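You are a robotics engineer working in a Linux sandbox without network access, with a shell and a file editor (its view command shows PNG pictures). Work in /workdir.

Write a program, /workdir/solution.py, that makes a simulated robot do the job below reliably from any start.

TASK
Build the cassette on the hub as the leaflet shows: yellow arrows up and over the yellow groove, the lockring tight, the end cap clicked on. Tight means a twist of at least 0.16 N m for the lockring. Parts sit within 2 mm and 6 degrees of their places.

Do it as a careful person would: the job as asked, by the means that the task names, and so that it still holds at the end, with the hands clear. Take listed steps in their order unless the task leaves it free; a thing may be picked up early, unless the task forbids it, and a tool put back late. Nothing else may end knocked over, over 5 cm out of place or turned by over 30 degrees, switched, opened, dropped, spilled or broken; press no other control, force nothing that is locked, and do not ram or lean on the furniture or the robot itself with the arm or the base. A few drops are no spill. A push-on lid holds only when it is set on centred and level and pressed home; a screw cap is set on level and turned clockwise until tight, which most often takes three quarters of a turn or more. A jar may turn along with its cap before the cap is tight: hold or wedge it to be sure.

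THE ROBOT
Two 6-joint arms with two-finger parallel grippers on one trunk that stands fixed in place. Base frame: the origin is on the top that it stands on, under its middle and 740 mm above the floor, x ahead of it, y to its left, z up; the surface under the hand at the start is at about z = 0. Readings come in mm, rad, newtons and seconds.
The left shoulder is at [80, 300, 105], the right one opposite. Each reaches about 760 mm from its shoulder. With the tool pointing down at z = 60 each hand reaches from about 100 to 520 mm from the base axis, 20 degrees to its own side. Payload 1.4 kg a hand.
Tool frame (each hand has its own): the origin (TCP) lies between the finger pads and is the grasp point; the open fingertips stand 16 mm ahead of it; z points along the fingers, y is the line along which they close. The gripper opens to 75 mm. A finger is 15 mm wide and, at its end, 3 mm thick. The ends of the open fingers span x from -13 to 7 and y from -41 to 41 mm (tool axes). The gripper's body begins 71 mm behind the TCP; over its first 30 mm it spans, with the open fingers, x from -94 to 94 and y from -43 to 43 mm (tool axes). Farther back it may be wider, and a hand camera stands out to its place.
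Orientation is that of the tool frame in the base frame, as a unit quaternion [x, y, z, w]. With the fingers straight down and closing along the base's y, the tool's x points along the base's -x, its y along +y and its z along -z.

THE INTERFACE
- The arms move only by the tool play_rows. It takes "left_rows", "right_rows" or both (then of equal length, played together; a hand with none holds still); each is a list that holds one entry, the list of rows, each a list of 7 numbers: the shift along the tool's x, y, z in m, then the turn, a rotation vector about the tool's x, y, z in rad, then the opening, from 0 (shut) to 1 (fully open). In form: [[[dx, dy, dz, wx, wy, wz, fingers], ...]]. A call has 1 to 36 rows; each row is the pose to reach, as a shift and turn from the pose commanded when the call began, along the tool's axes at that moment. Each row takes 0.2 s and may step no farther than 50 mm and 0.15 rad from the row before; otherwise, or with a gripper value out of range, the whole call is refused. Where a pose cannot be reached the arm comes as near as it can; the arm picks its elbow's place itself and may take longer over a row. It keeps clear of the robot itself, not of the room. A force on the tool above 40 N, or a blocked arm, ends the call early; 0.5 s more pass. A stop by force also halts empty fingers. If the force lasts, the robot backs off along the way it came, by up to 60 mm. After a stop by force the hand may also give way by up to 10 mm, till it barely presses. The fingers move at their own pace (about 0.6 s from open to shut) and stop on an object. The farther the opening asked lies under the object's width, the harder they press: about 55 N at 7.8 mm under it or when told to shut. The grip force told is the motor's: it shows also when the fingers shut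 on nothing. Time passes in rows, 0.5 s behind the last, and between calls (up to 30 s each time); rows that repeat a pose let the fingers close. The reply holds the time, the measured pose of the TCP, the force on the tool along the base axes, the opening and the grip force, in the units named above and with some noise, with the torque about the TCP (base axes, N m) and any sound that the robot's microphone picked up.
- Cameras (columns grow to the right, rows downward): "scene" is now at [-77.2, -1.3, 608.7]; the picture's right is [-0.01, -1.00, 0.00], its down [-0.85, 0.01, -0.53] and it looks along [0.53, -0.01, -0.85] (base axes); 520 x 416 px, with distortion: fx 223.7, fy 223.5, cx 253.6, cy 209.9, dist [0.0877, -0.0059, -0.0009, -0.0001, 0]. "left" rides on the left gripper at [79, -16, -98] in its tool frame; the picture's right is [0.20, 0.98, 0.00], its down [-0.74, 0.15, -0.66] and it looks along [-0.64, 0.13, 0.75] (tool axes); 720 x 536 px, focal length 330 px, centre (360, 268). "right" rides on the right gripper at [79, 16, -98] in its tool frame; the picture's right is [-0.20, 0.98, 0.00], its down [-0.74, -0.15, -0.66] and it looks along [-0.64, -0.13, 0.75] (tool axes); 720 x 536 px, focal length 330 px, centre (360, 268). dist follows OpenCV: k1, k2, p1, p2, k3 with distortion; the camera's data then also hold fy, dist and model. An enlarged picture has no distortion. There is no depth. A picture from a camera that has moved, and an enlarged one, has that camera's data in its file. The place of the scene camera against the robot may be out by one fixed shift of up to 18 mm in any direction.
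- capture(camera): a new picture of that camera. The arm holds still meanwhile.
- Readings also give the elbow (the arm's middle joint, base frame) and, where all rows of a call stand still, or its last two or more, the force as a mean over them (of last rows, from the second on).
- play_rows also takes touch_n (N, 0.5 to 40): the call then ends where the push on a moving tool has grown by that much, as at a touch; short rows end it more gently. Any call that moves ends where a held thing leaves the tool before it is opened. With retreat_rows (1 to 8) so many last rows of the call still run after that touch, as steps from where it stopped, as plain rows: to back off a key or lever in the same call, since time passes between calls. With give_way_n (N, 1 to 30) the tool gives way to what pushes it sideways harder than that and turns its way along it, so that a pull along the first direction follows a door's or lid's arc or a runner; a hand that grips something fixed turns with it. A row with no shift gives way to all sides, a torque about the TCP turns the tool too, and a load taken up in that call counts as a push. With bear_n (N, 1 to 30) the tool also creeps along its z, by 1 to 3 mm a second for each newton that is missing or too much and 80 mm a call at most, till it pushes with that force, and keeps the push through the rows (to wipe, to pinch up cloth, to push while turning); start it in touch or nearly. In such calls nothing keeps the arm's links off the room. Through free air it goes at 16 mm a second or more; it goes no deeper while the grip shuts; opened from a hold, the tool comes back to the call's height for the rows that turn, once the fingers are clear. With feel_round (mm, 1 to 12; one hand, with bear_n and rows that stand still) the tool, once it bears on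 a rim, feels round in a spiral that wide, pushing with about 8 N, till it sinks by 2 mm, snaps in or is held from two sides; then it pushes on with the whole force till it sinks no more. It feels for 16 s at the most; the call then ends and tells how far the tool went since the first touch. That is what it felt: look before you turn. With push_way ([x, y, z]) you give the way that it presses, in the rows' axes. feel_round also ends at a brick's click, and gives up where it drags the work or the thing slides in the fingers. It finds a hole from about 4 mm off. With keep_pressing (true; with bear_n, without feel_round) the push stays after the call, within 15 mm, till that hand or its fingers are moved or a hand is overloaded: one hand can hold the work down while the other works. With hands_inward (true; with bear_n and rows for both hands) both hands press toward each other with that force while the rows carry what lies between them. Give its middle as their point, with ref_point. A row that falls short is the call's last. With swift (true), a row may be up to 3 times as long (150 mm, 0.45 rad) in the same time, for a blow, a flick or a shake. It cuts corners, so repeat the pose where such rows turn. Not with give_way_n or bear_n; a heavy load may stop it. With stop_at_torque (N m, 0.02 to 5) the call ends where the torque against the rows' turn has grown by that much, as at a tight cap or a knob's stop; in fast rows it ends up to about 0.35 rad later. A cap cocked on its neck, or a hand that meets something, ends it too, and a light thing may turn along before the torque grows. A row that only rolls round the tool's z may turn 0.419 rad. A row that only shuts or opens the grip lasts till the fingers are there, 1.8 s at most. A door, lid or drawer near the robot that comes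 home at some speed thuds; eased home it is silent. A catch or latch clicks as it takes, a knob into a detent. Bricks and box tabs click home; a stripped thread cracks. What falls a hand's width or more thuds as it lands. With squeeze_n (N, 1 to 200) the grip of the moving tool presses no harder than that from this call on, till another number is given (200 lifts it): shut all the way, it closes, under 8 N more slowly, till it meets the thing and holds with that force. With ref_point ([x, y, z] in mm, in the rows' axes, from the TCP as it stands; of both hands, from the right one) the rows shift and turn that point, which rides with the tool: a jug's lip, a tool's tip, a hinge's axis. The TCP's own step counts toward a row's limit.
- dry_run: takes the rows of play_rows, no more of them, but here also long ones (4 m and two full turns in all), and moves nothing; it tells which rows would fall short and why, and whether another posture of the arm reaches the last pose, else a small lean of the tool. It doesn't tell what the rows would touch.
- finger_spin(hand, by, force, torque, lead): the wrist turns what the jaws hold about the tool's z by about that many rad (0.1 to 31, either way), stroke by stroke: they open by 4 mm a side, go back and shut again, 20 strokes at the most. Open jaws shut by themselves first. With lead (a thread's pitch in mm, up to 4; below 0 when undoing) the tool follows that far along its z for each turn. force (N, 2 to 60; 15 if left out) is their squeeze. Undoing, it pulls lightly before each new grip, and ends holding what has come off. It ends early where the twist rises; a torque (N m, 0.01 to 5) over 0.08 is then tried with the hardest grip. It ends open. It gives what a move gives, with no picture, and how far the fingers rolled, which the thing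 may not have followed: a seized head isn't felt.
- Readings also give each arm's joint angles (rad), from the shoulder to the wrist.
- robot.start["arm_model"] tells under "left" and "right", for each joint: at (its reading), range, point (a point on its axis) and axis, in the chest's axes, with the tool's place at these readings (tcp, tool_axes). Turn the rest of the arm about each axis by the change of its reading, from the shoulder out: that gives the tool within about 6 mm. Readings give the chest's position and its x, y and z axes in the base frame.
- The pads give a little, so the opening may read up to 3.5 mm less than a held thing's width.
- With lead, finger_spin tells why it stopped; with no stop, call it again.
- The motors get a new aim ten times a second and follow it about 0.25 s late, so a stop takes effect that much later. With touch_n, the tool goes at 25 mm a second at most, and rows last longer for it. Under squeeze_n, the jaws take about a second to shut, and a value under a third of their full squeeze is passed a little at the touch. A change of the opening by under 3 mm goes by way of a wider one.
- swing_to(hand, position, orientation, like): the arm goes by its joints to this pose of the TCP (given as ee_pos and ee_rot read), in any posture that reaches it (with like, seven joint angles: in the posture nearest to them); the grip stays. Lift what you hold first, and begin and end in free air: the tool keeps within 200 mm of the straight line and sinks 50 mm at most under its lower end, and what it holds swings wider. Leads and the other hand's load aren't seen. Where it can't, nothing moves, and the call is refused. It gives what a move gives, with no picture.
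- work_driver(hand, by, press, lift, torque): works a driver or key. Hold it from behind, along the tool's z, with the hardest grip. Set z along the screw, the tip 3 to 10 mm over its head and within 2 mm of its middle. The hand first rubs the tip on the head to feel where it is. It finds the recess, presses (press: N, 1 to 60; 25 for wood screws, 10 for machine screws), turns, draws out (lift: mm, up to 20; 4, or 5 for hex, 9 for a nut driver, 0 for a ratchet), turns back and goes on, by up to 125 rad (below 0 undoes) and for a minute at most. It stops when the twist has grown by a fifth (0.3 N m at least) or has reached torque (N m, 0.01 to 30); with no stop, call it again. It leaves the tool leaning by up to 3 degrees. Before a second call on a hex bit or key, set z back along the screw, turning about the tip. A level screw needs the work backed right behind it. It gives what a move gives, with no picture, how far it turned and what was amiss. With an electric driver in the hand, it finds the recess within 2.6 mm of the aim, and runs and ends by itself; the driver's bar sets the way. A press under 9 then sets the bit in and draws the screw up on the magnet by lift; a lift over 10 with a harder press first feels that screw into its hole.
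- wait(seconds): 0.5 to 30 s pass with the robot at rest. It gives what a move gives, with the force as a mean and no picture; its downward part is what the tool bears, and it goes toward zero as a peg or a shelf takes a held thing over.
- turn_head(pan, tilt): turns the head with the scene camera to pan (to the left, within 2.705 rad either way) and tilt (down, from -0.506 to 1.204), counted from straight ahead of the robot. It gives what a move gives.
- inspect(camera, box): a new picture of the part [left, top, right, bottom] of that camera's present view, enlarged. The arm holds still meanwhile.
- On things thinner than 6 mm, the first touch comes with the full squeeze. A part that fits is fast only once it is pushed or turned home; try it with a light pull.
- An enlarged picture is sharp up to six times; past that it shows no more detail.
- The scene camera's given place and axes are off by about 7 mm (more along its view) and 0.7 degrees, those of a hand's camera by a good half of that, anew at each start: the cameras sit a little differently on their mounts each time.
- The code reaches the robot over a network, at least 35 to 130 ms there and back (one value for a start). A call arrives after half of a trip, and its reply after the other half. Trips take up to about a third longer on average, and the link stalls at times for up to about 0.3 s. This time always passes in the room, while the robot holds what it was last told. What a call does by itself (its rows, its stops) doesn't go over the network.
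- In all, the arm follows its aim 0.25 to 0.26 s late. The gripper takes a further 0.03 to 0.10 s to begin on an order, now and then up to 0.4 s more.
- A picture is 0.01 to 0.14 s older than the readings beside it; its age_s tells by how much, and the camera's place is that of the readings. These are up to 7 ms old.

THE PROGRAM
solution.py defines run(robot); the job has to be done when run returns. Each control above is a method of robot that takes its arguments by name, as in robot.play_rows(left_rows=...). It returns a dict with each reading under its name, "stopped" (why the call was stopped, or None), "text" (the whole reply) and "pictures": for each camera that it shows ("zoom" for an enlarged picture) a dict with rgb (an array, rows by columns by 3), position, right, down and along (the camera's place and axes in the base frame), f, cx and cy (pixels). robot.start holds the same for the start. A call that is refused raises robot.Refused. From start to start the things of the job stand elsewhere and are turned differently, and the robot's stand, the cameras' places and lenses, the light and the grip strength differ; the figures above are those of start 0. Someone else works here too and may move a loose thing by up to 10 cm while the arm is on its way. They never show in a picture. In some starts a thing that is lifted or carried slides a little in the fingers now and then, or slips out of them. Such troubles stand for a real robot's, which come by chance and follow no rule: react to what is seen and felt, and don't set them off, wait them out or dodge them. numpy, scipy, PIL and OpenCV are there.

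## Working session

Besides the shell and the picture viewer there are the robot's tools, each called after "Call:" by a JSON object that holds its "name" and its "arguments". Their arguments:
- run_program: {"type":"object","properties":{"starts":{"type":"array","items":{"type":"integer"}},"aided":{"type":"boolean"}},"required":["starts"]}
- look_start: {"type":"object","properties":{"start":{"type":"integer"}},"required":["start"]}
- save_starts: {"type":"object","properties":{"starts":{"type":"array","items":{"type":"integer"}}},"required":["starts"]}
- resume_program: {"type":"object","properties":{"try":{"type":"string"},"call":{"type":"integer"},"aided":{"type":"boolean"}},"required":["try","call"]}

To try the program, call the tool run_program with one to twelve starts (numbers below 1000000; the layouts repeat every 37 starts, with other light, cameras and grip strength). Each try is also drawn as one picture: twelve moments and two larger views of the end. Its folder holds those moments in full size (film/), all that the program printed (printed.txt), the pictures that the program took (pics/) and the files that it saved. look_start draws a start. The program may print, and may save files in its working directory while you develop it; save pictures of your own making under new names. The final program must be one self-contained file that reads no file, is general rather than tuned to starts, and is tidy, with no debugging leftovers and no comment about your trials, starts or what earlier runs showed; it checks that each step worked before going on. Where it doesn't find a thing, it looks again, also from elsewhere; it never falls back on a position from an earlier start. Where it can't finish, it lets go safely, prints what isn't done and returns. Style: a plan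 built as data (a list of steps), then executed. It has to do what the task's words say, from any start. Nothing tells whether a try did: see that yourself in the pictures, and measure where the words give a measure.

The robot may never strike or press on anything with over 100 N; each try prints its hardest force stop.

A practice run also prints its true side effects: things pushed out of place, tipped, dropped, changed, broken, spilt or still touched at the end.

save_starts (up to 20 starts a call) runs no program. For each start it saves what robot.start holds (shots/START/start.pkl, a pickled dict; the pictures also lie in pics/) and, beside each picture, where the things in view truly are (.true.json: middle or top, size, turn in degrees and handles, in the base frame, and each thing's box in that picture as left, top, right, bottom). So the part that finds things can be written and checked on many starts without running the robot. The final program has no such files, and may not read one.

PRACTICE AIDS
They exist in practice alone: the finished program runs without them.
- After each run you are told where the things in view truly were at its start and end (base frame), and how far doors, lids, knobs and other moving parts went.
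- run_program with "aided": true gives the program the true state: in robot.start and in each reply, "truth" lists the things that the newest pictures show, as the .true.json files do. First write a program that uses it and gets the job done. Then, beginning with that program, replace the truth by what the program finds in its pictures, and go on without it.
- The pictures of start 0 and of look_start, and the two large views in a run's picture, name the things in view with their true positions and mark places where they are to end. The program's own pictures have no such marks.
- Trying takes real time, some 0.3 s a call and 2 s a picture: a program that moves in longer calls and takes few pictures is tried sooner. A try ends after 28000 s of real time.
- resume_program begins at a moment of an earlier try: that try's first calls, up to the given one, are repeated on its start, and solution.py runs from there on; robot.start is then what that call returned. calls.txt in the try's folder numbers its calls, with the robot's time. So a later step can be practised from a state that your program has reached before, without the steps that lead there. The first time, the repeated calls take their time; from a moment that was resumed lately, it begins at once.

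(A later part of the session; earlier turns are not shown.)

```bash
cd /workdir; cat src/g_survey.py src/h_grips.py; sed -n 1,140p src/i_handling.py
```

```text
# -------------------------------------------------------------------------------------- survey

PARKED = np.array([-1.9, 0.15, 1.35, 0.85, 1.57, 0])
RESTING = np.array([-0.6, -0.7, 1.8, 1.1, 1.57, 0])
ON_TRAY = {"14": ((-24, 35), 148), "13": ((-96, 105), 171), "12": ((-24, -105), 194), "11": ((-96, -35), 217)}
SPACER_POSTS = [(-24, 105), (48, 105), (-96, 35), (-24, -35), (48, -35), (-96, -105), (48, -105)]


class Survey(Cell):
    """Finds the fixtures and calibrates the arms on them."""

    def open_view(self):
        """Lifts both hands, calibrates their cameras on the fingers and turns the arms aside."""
        for arm in self.arms:
            raised = np.r_[arm.tool.q[0], -0.35, 1.35, 1.15, 1.57, 0]
            if not arm.follow([np.r_[arm.tool.q[0], -0.2, arm.tool.q[2:]], raised], FULL_OPENING):
                raise Trouble(f"the {arm.name} arm cannot be raised")
            for stop in (np.r_[PARKED[0], raised[1:]], PARKED):
                tips = apply(arm.pose(), (0, 0, -8))
                self.fit([self.picture(arm.camera, tips, 42)], [arm.fingers], {arm.fingers: 0.5})
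                if not arm.follow([stop]):
                    raise Trouble(f"the {arm.name} arm cannot be turned aside")
            if arm.camera.doubt(arm.tool)[2] > 1.5:
                raise Trouble(f"the {arm.name} camera does not see its fingers")

    def locate(self, picture, thing, middle, reach, step, yaws):
        """Searches a picture for a fixture, around a place and up to some mm from it."""
        places = grid(*(np.arange(-far, far + 1, step) for far in reach), yaws)
        poses = shifts(*(middle + places[:, :2]).T, 0) @ rz(places[:, 2])
        covered = self.covered(picture)
        scores = np.concatenate([self.scan(picture, thing.shape, part @ thing.value, covered)
                                 for part in np.array_split(poses, 1 + len(poses) // 4000)])
        best = (scores * np.exp(-0.15 * norm(places[:, :2] / reach) ** 2)).argmax()
        thing.parent.put(self.table, poses[best], spread((16, 16, 0.15), (0, 0, 4)))
        return scores[best] > 0.12

    def fixture(self, name, shape, tilt=0.0):
        return self.add(name, shape, Node(self.belief, self.table, np.eye(4), spread(0, 0)), ry(tilt), spread(0, 0))

    def turn_head(self, pan, tilt):
        self.robot.turn_head(pan=float(pan), tilt=float(tilt))
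        return self.picture(self.scene)

    def locate_beside(self, picture, thing):
        """Searches for a fixture that stands beside or behind the hub."""
        side, reach = {self.tray: ((0, -220), 60), self.rack: ((0, 220), 60), self.leaflet: ((170, 0), 140)}[thing]
        return self.locate(picture, thing, self.stand.pose()[:2, 3] + side, (reach, reach), reach / 15, np.arange(-15, 16, 3))

    def find_fixtures(self):
        self.stand = self.fixture("hub", stand_shape())
        self.hub = self.add("freehub", freehub_shape(), self.stand, shift(0, 0, TOP), spread(0.3, (0.05, 0.05, 0.3)))
        if not any(self.locate(self.turn_head(pan, 0.95), self.stand, (330, -150), (280, 700), 6, [0]) for pan in (0, -0.7, 0.7)):
            raise Trouble("the hub is not in sight")
        x, y = self.stand.pose()[:2, 3]
        self.turn_head(np.arctan2(y, x + 60), np.arctan2(560, np.hypot(x + 100, y)))
        self.tray, self.rack = self.fixture("tray", tray_shape()), self.fixture("rack", rack_shape())
        self.leaflet = self.fixture("leaflet", leaflet_shape(), LEAN - 90)
        self.fixtures = [self.stand, self.hub, self.tray, self.rack]
        views = {self.rack: (0, 170, 20, 230), self.tray: (0, -170, 20, 260), self.leaflet: (230, 0, 130, 350)}
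        pictures = {thing: self.picture(self.scene, (x + dx, y + dy, z), radius) for thing, (dx, dy, z, radius) in views.items()}
        for thing, picture in pictures.items():
            if not self.locate_beside(picture, thing):
                raise Trouble(f"the {thing.name} is not in sight")
        self.lay_out()
        for thing, picture in pictures.items():
            if not self.fit([picture], [self.stand, self.hub, thing], {thing: 0.4}):
                self.fit([picture], [self.stand, self.hub])

    def lay_out(self):
        """Expects the parts in their holders, and keeps the arms off the neighbours' work."""
        self.parts = {}
        for teeth, (x, y) in SLOTS.items():
            shape = sprocket_shape(teeth)
            place = shift(x + SHEET / 2, y, 8.2 + shape.radius) @ ry(-90)
            self.parts[str(teeth)] = self.add(f"{teeth}-tooth sprocket", shape, self.rack, place, spread((0.5, 1, 0.7), (0.3, 1, 2)))
        lying = spread((0.7, 0.7, 0.1), (0.1, 0.1, 3))
        for key, (post, yaw) in ON_TRAY.items():
            shape = sprocket_shape(int(key), SPACER if int(key) < 13 else 0)
            self.parts[key] = self.add(f"{key}-tooth sprocket", shape, self.tray, shift(*post, 24) @ rz(yaw), lying)
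        for k, post in enumerate(SPACER_POSTS, 1):
            self.parts[f"s{k}"] = self.add(f"spacer {k}", spacer_shape(), self.tray, shift(*post, 24), lying * [1, 1, 1, 1, 1, 0])
        for key, shape in (("lockring", lockring_shape()), ("end cap", cap_shape())):
            self.parts[key] = self.add(key, shape, self.table, np.eye(4), spread(0, 0))
            self.parts[key].lost = True
        self.add("next work places", neighbours_shape(), self.stand, np.eye(4), spread(0, 0))

    def calibrate(self):
        """Looks at the fixtures with each hand from several sides."""
        for arm, plate in zip(self.arms, (self.tray, self.rack)):
            views = [(self.stand, 260, (-0.4, -0.4, 1)), (plate, 260, (-0.5, 0.1, 1)), (self.hub, 190, (-0.1, -0.7, 1)),
                     (self.hub, 190, (-0.6, 0.1, 1)), (plate, 330, (-0.8, 0.3, 1)), (self.stand, 300, (-0.8, 0, 1))]
            seen = []
            for thing, distance, way in views:
                point = apply(thing.pose(), (0, 0, 70 if thing is self.stand else 0))
                try:
                    arm.travel(self.viewpoint(arm, point, distance, np.multiply(way, (1, arm.side, 1))), SLIT)
                except Trouble:
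                    continue
                picture = self.picture(arm.camera)
                if self.fit([picture], self.fixtures, {thing: 0.35}) or (
                        thing is plate and self.locate_beside(picture, plate) and self.fit([picture], self.fixtures, {plate: 0.35})):
                    seen.append(thing)
                if thing is self.hub:
                    self.fit([self.picture(arm.camera, apply(thing.pose(), (0, 0, -15)), 40)], [self.hub, self.stand], {thing: 0.35})
                if len(seen) > 3 and plate in seen:
                    break
            if len(seen) < 2 or plate not in seen:
                raise Trouble(f"the {arm.name} camera does not make out the fixtures")
            arm.travel(RESTING)


# --------------------------------------------------------------------------------------- grips

PAD = 11.5
FINGER_CORNERS = np.array([(4, 16), (5.1, 3), (-7, 16), (-27, -10)])


class Grips:
    """Ways to hold a part: poses of the tool in the part's frame, with their costs. The fingers
    reach over the part by entry, give or take the play. A pinch holds the two faces; the other grips hold the rim. Grips
    of the same style differ only by a turn about the part's axis."""

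    def __init__(self, poses, costs, styles, entry, width, squeeze, play):
        self.poses, self.costs, self.styles, self.entry = poses, costs, styles, entry
        self.width, self.squeeze, self.play, self.pinch = width, squeeze, play, width == SHEET
        self.opening = min(FULL_OPENING, width + (20 if self.pinch else 13))

    def __getitem__(self, k):
        return Grips(self.poses[k], self.costs[k], self.styles[k], self.entry, self.width, self.squeeze, self.play)

    def backed_off(self, mm):
        """The tool on its way to the grip, with the finger tips some mm short of the part."""
        return self.poses @ shift(0, 0, -self.entry - mm)

    def sides(self):
        """The directions in which the hand stands from the part's axis, in degrees."""
        return np.degrees(np.arctan2(-self.poses[..., 1, 2], -self.poses[..., 0, 2]))


def pinch_grips(shape):
    """Grips on the faces, pointing at the bore or a little aside of it."""
    turn, aside, roll = grid(np.arange(-180, 180, 5), [-30, -15, 0, 15, 30], [-90, 90]).T
    reach = np.clip(shape.radius - 14, 21.5, 25)
    tips = shifts(reach + 5 * np.abs(np.sin(np.radians(aside))), 0, shape.height - SHEET / 2)
    poses = rz(turn) @ tips @ rz(aside) @ ry(-90) @ rz(roll) @ shift(1.5, 0, -16)
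    return Grips(poses, np.abs(aside) * 3 / shape.teeth ** 2, aside + roll * 10, shape.radius - reach, SHEET, 200, np.inf)


def rim_grips(shape, depths, leans):
    """Grips across the part from above, with the fingers reaching below its top by one of the
    depths; the first depth is the best. On a sprocket the pads meet two teeth."""
    turns, odd = np.arange(0, 360, 10.0), shape.teeth % 2
    if shape.teeth:
        count = shape.teeth * (1 + odd)
        turns = 360 / count * (np.arange(count) + odd / 2) + 90
    turn, lean, depth = grid(turns, leans, depths).T
    drop = (polar(1, lean) @ (FINGER_CORNERS - (-0.8, PAD))[:, ::-1].T).max(1)
    pads = shifts(2.2 * odd * np.sign(np.sin(np.radians((turn + 90) * shape.teeth))), 0, shape.height - depth + drop)
    poses = rz(turn) @ pads @ ry(-lean) @ DOWN @ shift(0.8, 0, -PAD)
    costs = np.sqrt(np.abs(lean - 27) + 4) / 12 - 1 / 6 + 0.3 * (depth != depths[0])
    return Grips(poses, costs, lean + depth / 100, max(depths) + 1, 2 * shape.radius, 25, 0.2 * max(depths) ** 2 / 5)


def placing_grips(shape):
    """The grips with which a part can be set on the hub."""
    if shape.colour:
        return rim_grips(shape, (8,) if shape.entry else (6, 4.5), (-30, -15, 0, 10, 20, 27, 34, 42, 50, 62, 75, 90))
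    if shape.radius > 31:
        return pinch_grips(shape)
    return rim_grips(shape, (5 if shape.height > 3 else 6,), (20, 27, 34, 42, 50))


def underside_grips(shape):
    """Grips for a part that lies upside down or on its side."""
    grips = rim_grips(shape, (8 if shape.entry else 10.5,), (-30, -15, 0, 15, 27, 42, 60, 75, 90))
    grips.poses = shift(0, 0, shape.height) @ rx(180) @ grips.poses
    return grips


# ------------------------------------------------------------------------------------ handling

SEAT_TURN = rz(180)


def joint_rating(first, second):
    """Ratings of all pairs; the worse of the two counts most."""
    return np.minimum(first[:, None], second) + 0.2 * (first[:, None] + second)


class Handling(Survey):
    """Takes parts and carries them."""

    def go(self, arm, goal, opening=None, ignore=()):
        """Travels, and lets the other arm make way if need be."""
        q = goal if goal.ndim == 1 else arm.solve(goal)[0]
        try:
            if self.clearance(arm, q[None], opening, ignore)[0] < min(15, self.clearance(arm, q[None], opening, ignore, [])[0]):
                raise Trouble("the other arm is in the way")
            self.route(arm, q, max(arm.width, opening or 0), ignore)
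        except Trouble:
            self.other(arm).travel(RESTING)
        arm.travel(q, opening, ignore)

    # ---- choosing grips

    def rate(self, arm, poses, width, ignore, needed):
        """How good each of some ways is. A way is a column of tool poses; each row has to keep the
        distance in needed. A way that cannot be gone gets minus infinity."""
        q, room = arm.solve(poses)
        room = room.min(0)
        able = np.flatnonzero(room > 0.05)
        rating = np.full(len(room), -np.inf)
        if len(able):
            spare = np.min([self.clearance(arm, row[able], width, ignore, []) - least for row, least in zip(q, needed)], 0)
            rating[able] = np.where(spare > 0, np.sqrt(np.minimum(room[able] / 0.4, 1)) + 0.7 * np.sqrt(np.clip(spare / 15, 0, 1)), -np.inf)
        return rating

    def rate_picks(self, arm, part, grips, here=None):
        """Ratings of grips for taking a part from where it is, or from another pose."""
        here = part.pose() if here is None else here
        poses = np.array([here @ grips.poses, here @ grips.backed_off(20), shift(0, 0, 30) @ here @ grips.poses])
        return self.rate(arm, poses, grips.opening, (part, self.holder(part)), (1.5, 8, 8)) - grips.costs

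    def holder(self, part):
        return part.parent if part.parent in self.fixtures else None

    def over_hub(self, height):
        return self.hub.pose() @ shift(0, 0, height) @ SEAT_TURN

    def on_hub(self):
        return [thing for thing in self.things if self.hub in (thing, thing.parent)]

    def rate_places(self, arm, part, grips):
        low = part.shape.entry - 7
        poses = np.array([self.over_hub(low) @ grips.poses, self.over_hub(28) @ grips.poses,
                          self.over_hub(low) @ grips.backed_off(15)])
        rating = self.rate(arm, poses, grips.opening, self.on_hub(), (5, 10, 8)) - grips.costs
        if grips.pinch:
            for height in np.linspace(self.stack_top() + 4, low, 3, endpoint=False):
                deep = self.over_hub(height) @ grips.poses
                rating -= 0.17 * np.isinf(self.rate(arm, deep[None], 6, self.on_hub() + [self.stand], (2,)))
        if part.shape.threaded:
            able = np.isfinite(rating).reshape(36, -1)
            sweep = np.cumprod([np.roll(able, k, 0) for k in range(1, 13)], 0).sum(0).ravel()
            rating = np.where(sweep > 2, 0.5 * rating + 0.08 * sweep, -np.inf)
        return rating

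    def stack(self):
        """The sprockets and spacers on the hub, lowest first."""
        return sorted((part for part in self.parts.values() if part.parent is self.hub and not part.shape.colour),
                      key=lambda part: part.value[2, 3])

    def stack_top(self):
        return sum(part.shape.height for part in self.stack()) - 36.2

    def choose(self, part, grips, picks, places):
        """The rating of the best grip for both taking a part and setting it on the hub, and its two
        numbers: a round part may be set on with another turn."""
        alike = np.eye(len(picks), dtype=bool) if part.shape.teeth else grips.styles[:, None] == grips.styles
        ratings = np.where(alike, joint_rating(picks, places), -np.inf)
        return ratings.max(), *np.unravel_index(ratings.argmax(), ratings.shape)

    def meeting(self, giver, part, ours, offered, theirs, wanted):
        """The best way to pass a part to the other hand, by the ratings of the grips for each: the
        numbers of the two grips and the pose of the part, or None."""
        taker = self.other(giver)
        first, second = (np.flatnonzero(np.isfinite(rating)) for rating in (offered, wanted))
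        if not len(first) or not len(second):
            return None
        (these, radii), (those, sizes) = giver.hand_balls(ours.opening), taker.hand_balls(theirs.opening)
        needed = radii + 0.035 * norm(these) + (sizes + 0.035 * norm(those))[:, None] + 1
        those = apply(theirs.poses[second], those)
        gaps = np.array([(distances(those, balls) - needed).min((1, 2)) for balls in apply(ours.poses[first], these)])
        worth = np.where(gaps > 0, joint_rating(offered[first], wanted[second]) + 0.04 * np.minimum(gaps, 12), -np.inf)
        poses = shifts(*self.random.uniform((220, -220, 180), (420, 160, 340), (8000, 3)).T)
        poses[:, :3, :3] = Rotation.from_quat(self.random.normal(size=(len(poses), 4))).as_matrix()
        best = -np.inf, None
        for k in np.argsort(-worth - 0.2 * self.random.random(worth.shape), None)[:min(20, np.isfinite(worth).sum())]:
            i, j = first[k // len(second)], second[k % len(second)]
            able = poses[giver.solve(poses @ ours.poses[i])[1] > 0.12]
            (q, room), (p, space) = (arm.solve(np.array([able @ grip.poses, able @ grip.backed_off(20)]))
                                     for arm, grip in ((giver, ours[i]), (taker, theirs[j])))
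            room = np.minimum(room.min(0), space.min(0))
            for n in np.argsort(-room)[:12]:
                rating = worth.flat[k] + np.sqrt(np.clip(room[n] / 0.4, 0, 1))
                if (room[n] > 0.12 and rating > best[0]
                        and self.clearance(giver, q[:, n], ours.opening, (part,), []).min() > 30
                        and self.clearance(taker, p[:, n], theirs.opening, (part,), []).min() > 30
                        and (self.clearance(taker, p[:, n], theirs.opening, (part,), q[:1, n]) > (2, 12)).all()):
                    best = rating, (i, j, able[n])
        return best[1]

    def relay(self, giver, part, grips, offered, places):
        """Meetings that bring a part into a good grip for the hub. Where the hands would be in each
        other's way, they pass it to and fro, a third of a turn further each time."""
        meetings, good = [], max(rating.max() for rating in places.values()) - 0.4
        for _ in range(3 * np.isfinite(offered).any()):
            taker = self.other(giver)
            last = self.meeting(giver, part, grips, offered, grips, np.where(places[taker] > good, places[taker], -np.inf))
            if last:
                return meetings + [last]
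            further = np.abs(wrap(grips.sides() - grips.sides()[offered.argmax()] - 120)) < 12
            meetings.append(self.meeting(giver, part, grips, offered, grips, np.where(further, 1.5 - grips.costs, -np.inf)))
            if not meetings[-1]:
                break
            giver, offered = taker, np.where(np.arange(len(offered)) == meetings[-1][1], 1.5, -np.inf)
        return []

    # ---- looking

    def look_round(self, arm):
        """Places a hand against the fixtures."""
        return self.fit([self.picture(arm.camera)], self.fixtures)

    def close_up(self, arm, part):
        margin = 6 + 2 * norm(part.doubt(arm.camera)[:3])
        return self.picture(arm.camera, apply(part.pose(), (0, 0, part.shape.height / 2)), part.shape.radius + margin)
```

```bash
cd /workdir; sed -n 141,400p src/i_handling.py; cat src/j_stacking.py
```

```text
    def tinted(self, picture, part):
        """Whether a part's colour shows where the part is believed to be."""
        shape = part.shape
        body = apply(part.pose(), np.vstack([level(circle(0.85 * shape.radius, 20)[0], z * shape.height) for z in (0.5, 0.7, 0.9)]))
        body = body[~self.hidden(body, picture.camera.pose()[:3, 3], part)]
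        return len(body) > 0 and picture.sample(picture.colour(shape.colour), picture.project(body)).mean() > 0.4

    def recognise(self, picture, part):
        """Fits a part to a picture if its edges and its colour are there."""
        kept = self.belief.keep()
        if self.fit([picture], list(filter(None, (part, self.holder(part)))), {part: 0.34}):
            if not part.shape.colour or self.tinted(picture, part):
                return True
        self.belief.restore(kept)
        return False

    def spot(self, arm, part):
        """Finds a part in a close picture, though it may have moved a little."""
        picture = self.close_up(arm, part)
        for doubt in (0.2, 1.5, 4):
            part.loosen(spread(doubt, np.multiply(1.5 * doubt, (1, 1, 0.5 * bool(part.shape.teeth)))))
            if self.recognise(picture, part):
                return
        raise Missing(part)

    def read_arrow(self, picture, part):
        """Finds a sprocket and its arrow."""
        turns, middle = np.arange(-180.0, 180), part.shape.spots[0][1].mean(0)
        for _ in range(3):
            fitted = self.recognise(picture, part)
            poses = part.pose() @ rz(turns)
            hidden = self.hidden(apply(poses, middle[None])[:, 0], picture.camera.pose()[:3, 3], part)
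            scores = self.scan(picture, part.shape, poses) * ~hidden
            near = wrap(turns - turns[scores.argmax()])
            if scores.max() < 0.4 or scores[np.abs(near) > 25].max() > 0.7 * scores.max():
                return False
            turn = wrap(turns[scores.argmax()] + np.average(near, weights=scores ** 4 * (np.abs(near) < 25)))
            if fitted and abs(turn) < 5:
                return True
            part.value = part.value @ rz(turn)
            part.loosen(spread(0.3, (0, 0, 3)))
        return False

    def nearer_arm(self, point):
        return min(self.arms, key=lambda arm: norm(point[:2] - (60, -300 * arm.side)))

    def study(self, *keys):
        """Reads the arrows of some sprockets, from as few places as will do."""
        left = [self.parts[key] for key in keys]
        for attempt in range(len(left) + 3):
            middle = np.mean([part.pose()[:3, 3] for part in (left if attempt == 0 else left[:1])], 0)
            arm = self.nearer_arm(middle)
            way = left[0].pose()[:3, 2] + (-0.3, 0, 0.9) + self.random.normal(size=3) * 0.1 * min(attempt, 3)
            self.go(arm, self.viewpoint(arm, middle, 270 if attempt == 0 else 200, way), SLIT)
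            self.look_round(arm)
            left = [part for part in left
                    if not (arm.camera.shows(part.pose()[:3, 3]) and self.read_arrow(self.close_up(arm, part), part))]
            if not left:
                return
        raise Trouble(f"the arrow of the {left[0].name} is not in sight")

    # ---- taking

    def grasp(self, arm, part, grip):
        """Closes on a part from a little way off."""
        self.look_round(arm)
        self.spot(arm, part)
        near = grip.backed_off(-3 if grip.pinch else 3)
        arm.glide(part.pose() @ near, 6)
        self.spot(arm, part)
        arm.settle(part.pose() @ near, 3, 2, tries=2)
        arm.glide(part.pose() @ grip.poses, 5)
        for attempt in range(3):
            if attempt:
                arm.fingers_to(grip.opening)
            arm.settle(part.pose() @ grip.poses, 1.6 if grip.pinch else 1.0, 1.2, tries=3)
            arm.fingers_to(0, squeeze_n=grip.squeeze)
            if abs((inv(part.pose()) @ arm.pose() - grip.poses)[2, 3]) < grip.play:
                break
        if abs(arm.width - grip.width + 1) > 3:
            arm.fingers_to(grip.opening)
            arm.glide(part.pose() @ grip.backed_off(20), 6)
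            raise Missing(part)

    def clasp(self, arm, part, grip):
        """Lets a part ride with a hand, centred between its pads."""
        ideal, believed = inv(grip.poses), inv(arm.pose()) @ part.pose()
        turn = offset(ideal, believed)[3:] * ([0, 0, 1] if grip.pinch else [1, 1, 0])
        value = ideal @ frame(turn=turn)
        value[[0, 2], 3] = believed[[0, 2], 3]
        yaw = 2.5 * bool(part.shape.teeth)
        part.put(arm.tool, value, spread((1.5, 1.5, 0.5), (0.8, 0.8, yaw)) if grip.pinch else spread(1.0, (2.5, 2.5, yaw)))
        arm.held = part

    def approach(self, arm, part, grip, travel):
        """Goes to a little way off a grip. A hand that is to pinch first rolls aside, to see the face."""
        goal = arm.solve(part.pose() @ grip.backed_off(20))[0]
        if grip.pinch:
            views = goal + np.outer([-0.7, -0.5, 0.5, 0.7], np.eye(6)[5])
            sight = np.abs((inv(part.pose()) @ forward(arm.side, views) @ arm.camera.value)[:, 2, 3])
            sight *= (arm.solve(forward(arm.side, views))[1] > 0.02) & (self.clearance(arm, views, grip.opening, (part,)) > 8)
            if sight.any():
                travel(arm, views[sight.argmax()], grip.opening, (part,))
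                self.look_round(arm)
                self.spot(arm, part)
        travel(arm, part.pose() @ grip.backed_off(20), grip.opening, (part,))

    def take(self, arm, part, grip):
        self.approach(arm, part, grip, self.go)
        self.grasp(arm, part, grip)
        self.clasp(arm, part, grip)
        arm.glide(shift(0, 0, 30) @ arm.pose(), 6)

    def hand_over(self, giver, part, pick, place, pose):
        taker = self.other(giver)
        self.go(giver, pose @ inv(part.value))
        self.look_round(giver)
        self.spot(giver, part)
        self.approach(taker, part, place, Arm.travel)
        self.grasp(taker, part, place)
        away = giver.pose() @ inv(pick.poses) @ pick.backed_off(25)
        self.clasp(taker, part, place)
        giver.held = None
        giver.fingers_to(pick.opening)
        giver.glide(away, 8)

    def pass_on(self, giver, part, grips, meetings):
        for pick, place, pose in meetings:
            self.hand_over(giver, part, grips[pick], grips[place], pose)
            giver = self.other(giver)
        return giver, grips[place]

    def fetch(self, part):
        """Gets a part into a hand that can set it on the hub. Returns that hand and its grip."""
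        grips = placing_grips(part.shape)
        picks = {arm: self.rate_picks(arm, part, grips) for arm in self.arms}
        places = {arm: self.rate_places(arm, part, grips) for arm in self.arms}
        choices = {arm: self.choose(part, grips, picks[arm], places[arm]) for arm in self.arms}
        arm = max(self.arms, key=lambda arm: choices[arm][0] + 0.1 * arm.side)
        rating, pick, place = choices[arm]
        if rating < 0.95 and grips.pinch:
            good = max(rating.max() for rating in picks.values()) - 0.5
            relays = {giver: self.relay(giver, part, grips, np.where(picks[giver] > good, picks[giver], -np.inf), places)
                      for giver in self.arms}
            giver = min(self.arms, key=lambda arm: len(relays[arm]) or np.inf)
            if relays[giver] and rating < 1.1 - 0.15 * len(relays[giver]):
                self.take(giver, part, grips[relays[giver][0][0]])
                return self.pass_on(giver, part, grips, relays[giver])
        if np.isinf(rating):
            raise Awkward(part)
        self.take(arm, part, grips[pick])
        part.value = part.value @ grips.poses[pick] @ inv(grips.poses[place])
        return arm, grips[place]

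    def regrip(self, arm, part):
        """Mends the grip on a pinched sprocket by passing it from hand to hand."""
        grips = placing_grips(part.shape)
        misfit = norm(((grips.poses - inv(part.value)) * [40, 40, 40, 1]).reshape(-1, 16))
        places = {arm: self.rate_places(arm, part, grips) for arm in self.arms}
        meetings = self.relay(arm, part, grips, np.where(misfit == misfit.min(), 1.5, -np.inf), places)
        if not meetings:
            raise Trouble(f"the grip on the {part.name} cannot be mended")
        return self.pass_on(arm, part, grips, meetings)

    # ---- putting aside

    def room_at(self, points, part):
        """How far points are from all things but one part."""
        return np.min([block_distance(apply(inv(thing.pose()), points), np.array(thing.shape.bulk)) for thing in self.things
                       if thing.shape.bulk and thing is not part and not thing.lost], 0)

    def free_spot(self, part):
        """A place on the table between the arms with room around it."""
        spots = level(grid(np.arange(150, 400, 10), np.arange(-240, 60, 10)), self.table.pose()[2, 3])
        room = np.minimum(self.room_at(spots, part), norm(spots[:, :2] - self.hub.pose()[:2, 3]) - 90)
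        return shift(*spots[(np.minimum(room, 65) - 0.1 * norm(spots[:, :2] - (220, -100))).argmax()])

    def set_down(self, arm, part, grip, spot):
        self.go(arm, shift(0, 0, 30) @ spot @ grip.poses)
        self.look_round(arm)
        self.recognise(self.close_up(arm, part), part)
        arm.glide(shift(0, 0, 6) @ spot @ inv(part.value), 5)
        arm.settle(shift(0, 0, 4) @ spot, 2.5, 3, part.value, 2)
        arm.glide(shift(0, 0, -1) @ spot @ inv(part.value), 2)
        arm.fingers_to(grip.opening)
        arm.held = None
        part.put(self.table, inv(self.table.pose()) @ shift(*part.pose()[:2, 3], spot[2, 3]), spread((3, 3, 1), (1, 1, 0)))
        arm.glide(shift(0, 0, 10) @ arm.pose() @ shift(0, 0, -25), 6)

    def stand_up(self, part):
        """Stands a loose part upright at a free spot. If it has to be turned over, it changes hands."""
        spot, tops, unders = self.free_spot(part), placing_grips(part.shape), underside_grips(part.shape)
        settings = {arm: self.rate_picks(arm, part, tops, spot) for arm in self.arms}
        (rating, pick, place), arm = max(((self.choose(part, tops, self.rate_picks(arm, part, tops), settings[arm]), arm)
                                          for arm in self.arms), key=lambda choice: choice[0][0])
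        if np.isfinite(rating):
            self.take(arm, part, tops[pick])
            part.value = part.value @ tops.poses[pick] @ inv(tops.poses[place])
            return self.set_down(arm, part, tops[place], spot)
        offers = [(self.rate_picks(arm, part, grips), arm, grips) for arm in self.arms for grips in (unders, tops)]
        for picks, arm, grips in sorted(offers, key=lambda offer: -offer[0].max()):
            meeting = self.meeting(arm, part, grips, picks, tops, settings[self.other(arm)])
            if meeting:
                self.take(arm, part, grips[meeting[0]])
                self.hand_over(arm, part, grips[meeting[0]], tops[meeting[1]], meeting[2])
                return self.set_down(self.other(arm), part, tops[meeting[1]], spot)
        raise Trouble(f"no hand reaches the {part.name}")


# ------------------------------------------------------------------------------------ stacking

STIR = np.array([(*polar(min(0.3 + k / 12, (25 - k) / 4), 72 * k), -max(1, k - 20)) for k in range(1, 25)])


class Stacking(Handling):
    """Sets parts on the hub."""

    def error(self, part, height=0.0):
        """Shift (mm) and turn (degrees) of a part from its place at a height over the hub."""
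        error = offset(self.over_hub(height), part.pose())
        return error[:3], np.degrees(error[3:]) * [1, 1, bool(part.shape.teeth)]

    def height(self, part):
        return self.error(part)[0][2]

    def post_watch(self, arm, tools, radius):
        """Brings the free hand's camera to where it sees the other hand work in some poses. If
        there is no room for it, the head's camera watches."""
        watcher, ways, top = self.other(arm), arm.solve(np.array(tools))[0], self.hub.pose()[:3, 3]
        own = unit((tools[0] @ arm.camera.value)[:3, 3] - top)
        home = unit(links(watcher.side, watcher.tool.q)[0, :3, 3] - top)
        way = unit(np.r_[home[:2] - 0.5 * own[:2], 0]) * (0.5 if radius > 31 else 1.0) + (0, 0, 1)
        try:
            self.go(watcher, self.viewpoint(watcher, top, 165, way, 15, ways), SLIT)
            self.look_round(watcher)
            self.watchers = [watcher.camera, arm.camera]
        except Trouble:
            watcher.travel(RESTING)
            self.watchers = [self.scene, arm.camera]

    def hub_pictures(self, part, cameras):
        middle = (self.hub.pose()[:3, 3] + apply(part.pose(), (0, 0, part.shape.height / 2))) / 2
        return [self.picture(camera, middle, np.clip(part.shape.radius + 6, 26, 42)) for camera in cameras]

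    def watch(self, part, slip=0.0, both=True):
        """Measures a part against the hub; it may have slipped in the fingers by about slip."""
        part.loosen(spread(0.1 + slip, np.multiply(0.2 + 3 * slip, (1, 1, bool(part.shape.teeth)))))
        pictures = self.hub_pictures(part, self.watchers[:1 + (both or self.scene in self.watchers)])
        for doubt in (0, 2, 5):
            part.loosen(spread(doubt, np.multiply(2 * doubt, (1, 1, bool(part.shape.teeth)))))
            if self.fit(pictures, [part, self.hub], {part: 0.38}):
                return
        raise Missing(part)

    def bring(self, arm, part):
        """Carries a part to a little above the hub."""
        entry = part.shape.entry
        self.post_watch(arm, [self.over_hub(height) @ inv(part.value) for height in (0, 40, entry - 20)], part.shape.radius)
        self.go(arm, self.over_hub(28) @ inv(part.value))
        self.look_round(arm)
        self.watch(part)

    def finger_floor(self, arm, part):
        """The height of a part, held by its rim, at which the finger tips meet the sprocket below."""
        tips = apply(inv(part.value), [(x, side * arm.width / 2, z) for x, z in FINGER_CORNERS for side in (-1, 1)])
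        return self.stack_top() - SPACER * (not self.stack()[-1].shape.teeth) - tips[:, 2].min()

    def thread(self, arm, part, deep):
        """Works a part down past a height, given as a function: lines it up, sets it on and stirs it under a light push."""
        entry = part.shape.entry
        arm.glide(self.over_hub(19) @ inv(part.value), 5)
        arm.settle(self.over_hub(19), 2.5, 1.5, part.value, 2)
        if entry < 10:
            arm.glide(self.over_hub(entry + 6) @ inv(part.value), 5)
        for attempt in range(8):
            for look in range(3):
                self.watch(part, 0.3 * bool(attempt), attempt > 0 and look == 0)
                move, turn = self.error(part, entry + 5)
                if norm(move[:2]) < 1.4 and abs(move[2]) < 3 and norm(turn) < 1.5:
                    break
                arm.settle(self.over_hub(entry + 5), 0.8, 1.0, part.value, 2)
            hover, start, point = arm.aim, part.pose(), self.hub.pose()[:3, 3]
            goal = self.over_hub(entry - 2.5) @ rz((0, 0, 1, -1, 0, 2, -2, 0)[attempt])
            aims = arm.aims_for([between(start, goal, k) @ inv(part.value) for k in (0.3, 0.6, 0.85, 1)])
            touch = aims[-1]
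            arm.play(np.vstack([aims, touch + arm.lean([(0, 0, -1), (0, 0, -2.5)], point)]))
            for forces in (None, STIR):
                if forces is not None:
                    arm.play(touch + arm.lean(forces, point))
                if self.height(part) > deep() - 1.2:
                    self.watch(part, 0.3, self.height(part) < deep() + 1.2)
                move, turn = self.error(part)
                if move[2] < deep() and norm(move[:2]) < (2.5 if move[2] < entry - 3 else 0.9):
                    return
            arm.play(arm.ramp(arm.aim, hover, 5))
            arm.glide(self.over_hub(entry + 7) @ inv(part.value), 4)
        raise Trouble(f"the {part.name} does not go on the hub")

    def way_down(self, arm, part):
        """Tool poses that carry a pinched sprocket down the splines and then draw the fingers off
        it, low enough that it cannot wedge. There are none if the grip does not allow it."""
        seat, held, radius = self.stack_top(), inv(part.value), part.shape.radius
        below, best = max([0] + [other.shape.radius for other in self.stack()[-2:]]), (500, [])
        for aside in (0, 25, -25, 50, -50):
            tools = shifts(*np.outer(np.arange(0, 90, 4), apply(rz(aside), held[:3, 2]) * (-1, -1, 0)).T) @ held
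            tips = norm(apply(tools, [(x, 0, 16) for x in (-7, -2, 4)])[..., :2]).min(-1)
            tools, tips = tools[tips < radius + 22], tips[tips < radius + 22]
            if not 18.7 < tips[0] < radius - 6 or tips.min() < 18.7:
                continue
            heights, raised = seat + 0.5 + 0.25 * (below - tips - 12).clip(0) + 0.7 * (tips - radius - 5).clip(0), 0
            for _ in range(30):
                poses = self.over_hub(0) @ shifts(0, 0, heights + raised) @ tools
                q, room = arm.solve(poses)
                blocked = (self.clearance(arm, q, 6, self.on_hub() + [part, self.stand], []) < 1) | (room < 0.02)
                raised = raised + blocked
                if not blocked.any():
                    best = min(best, (raised[tips < radius].sum() + abs(aside), poses), key=lambda choice: choice[0])
                    break
        return best[1]

    def let_down(self, arm, part, grip):
        """Slides a part down as far as the fingers can follow and lets it go."""
        seat = self.stack_top()
        if grip.pinch:
            low, *away = list(self.way_down(arm, part)) or [arm.pose(), arm.pose() @ shift(0, 0, -grip.entry - 12)]
        else:
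            low = self.over_hub(max(seat, self.finger_floor(arm, part) - 1)) @ inv(part.value)
        if low[2, 3] < arm.pose()[2, 3] - 1:
            arm.glide(low, 4)
        if low[2, 3] < arm.pose()[2, 3] - 2.5:
            arm.play(arm.aim + arm.lean(np.c_[polar(1, 90 * np.arange(8)), np.full(8, -1.5)], self.hub.pose()[:3, 3]))
        arm.fingers_to(grip.width + (3.2 if grip.pinch else 10))
        arm.held = None
        part.put(self.hub, shift(0, 0, seat) @ SEAT_TURN, spread((0.2, 0.2, 0.25), (0.3, 0.3, 1.2 * bool(part.shape.teeth))))
        if grip.pinch:
            arm.play(arm.aims_for(away))
        else:
            arm.glide(shift(0, 0, 30) @ arm.pose(), 8)

    def seated(self, part, camera):
        """Whether a part lies at its place, a sprocket with its tabs in the grooves."""
        place, (picture,) = part.value, self.hub_pictures(part, [camera])
        kept = self.belief.keep()
        if self.fit([picture], [part, self.hub], {part: 0.38}):
            error = offset(place, part.value)
            if abs(error[2]) < 0.8 and norm(error[3:5]) < 0.03:
                return True
        self.belief.restore(kept)
        return False

    def mount(self, key):
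        """Sets a sprocket or a spacer on the splines."""
        part = self.parts[key]
        arm, grip = self.fetch(part)
        self.bring(arm, part)
        if grip.pinch and not len(self.way_down(arm, part)):
            arm, grip = self.regrip(arm, part)
            self.bring(arm, part)
        self.thread(arm, part, lambda: -4.0 if grip.pinch else max(-4.0, self.stack_top() + 0.7, self.finger_floor(arm, part) + 0.8))
        self.let_down(arm, part, grip)
        if not any(self.seated(part, camera) for camera in self.watchers):
            print("not seated", key)
```

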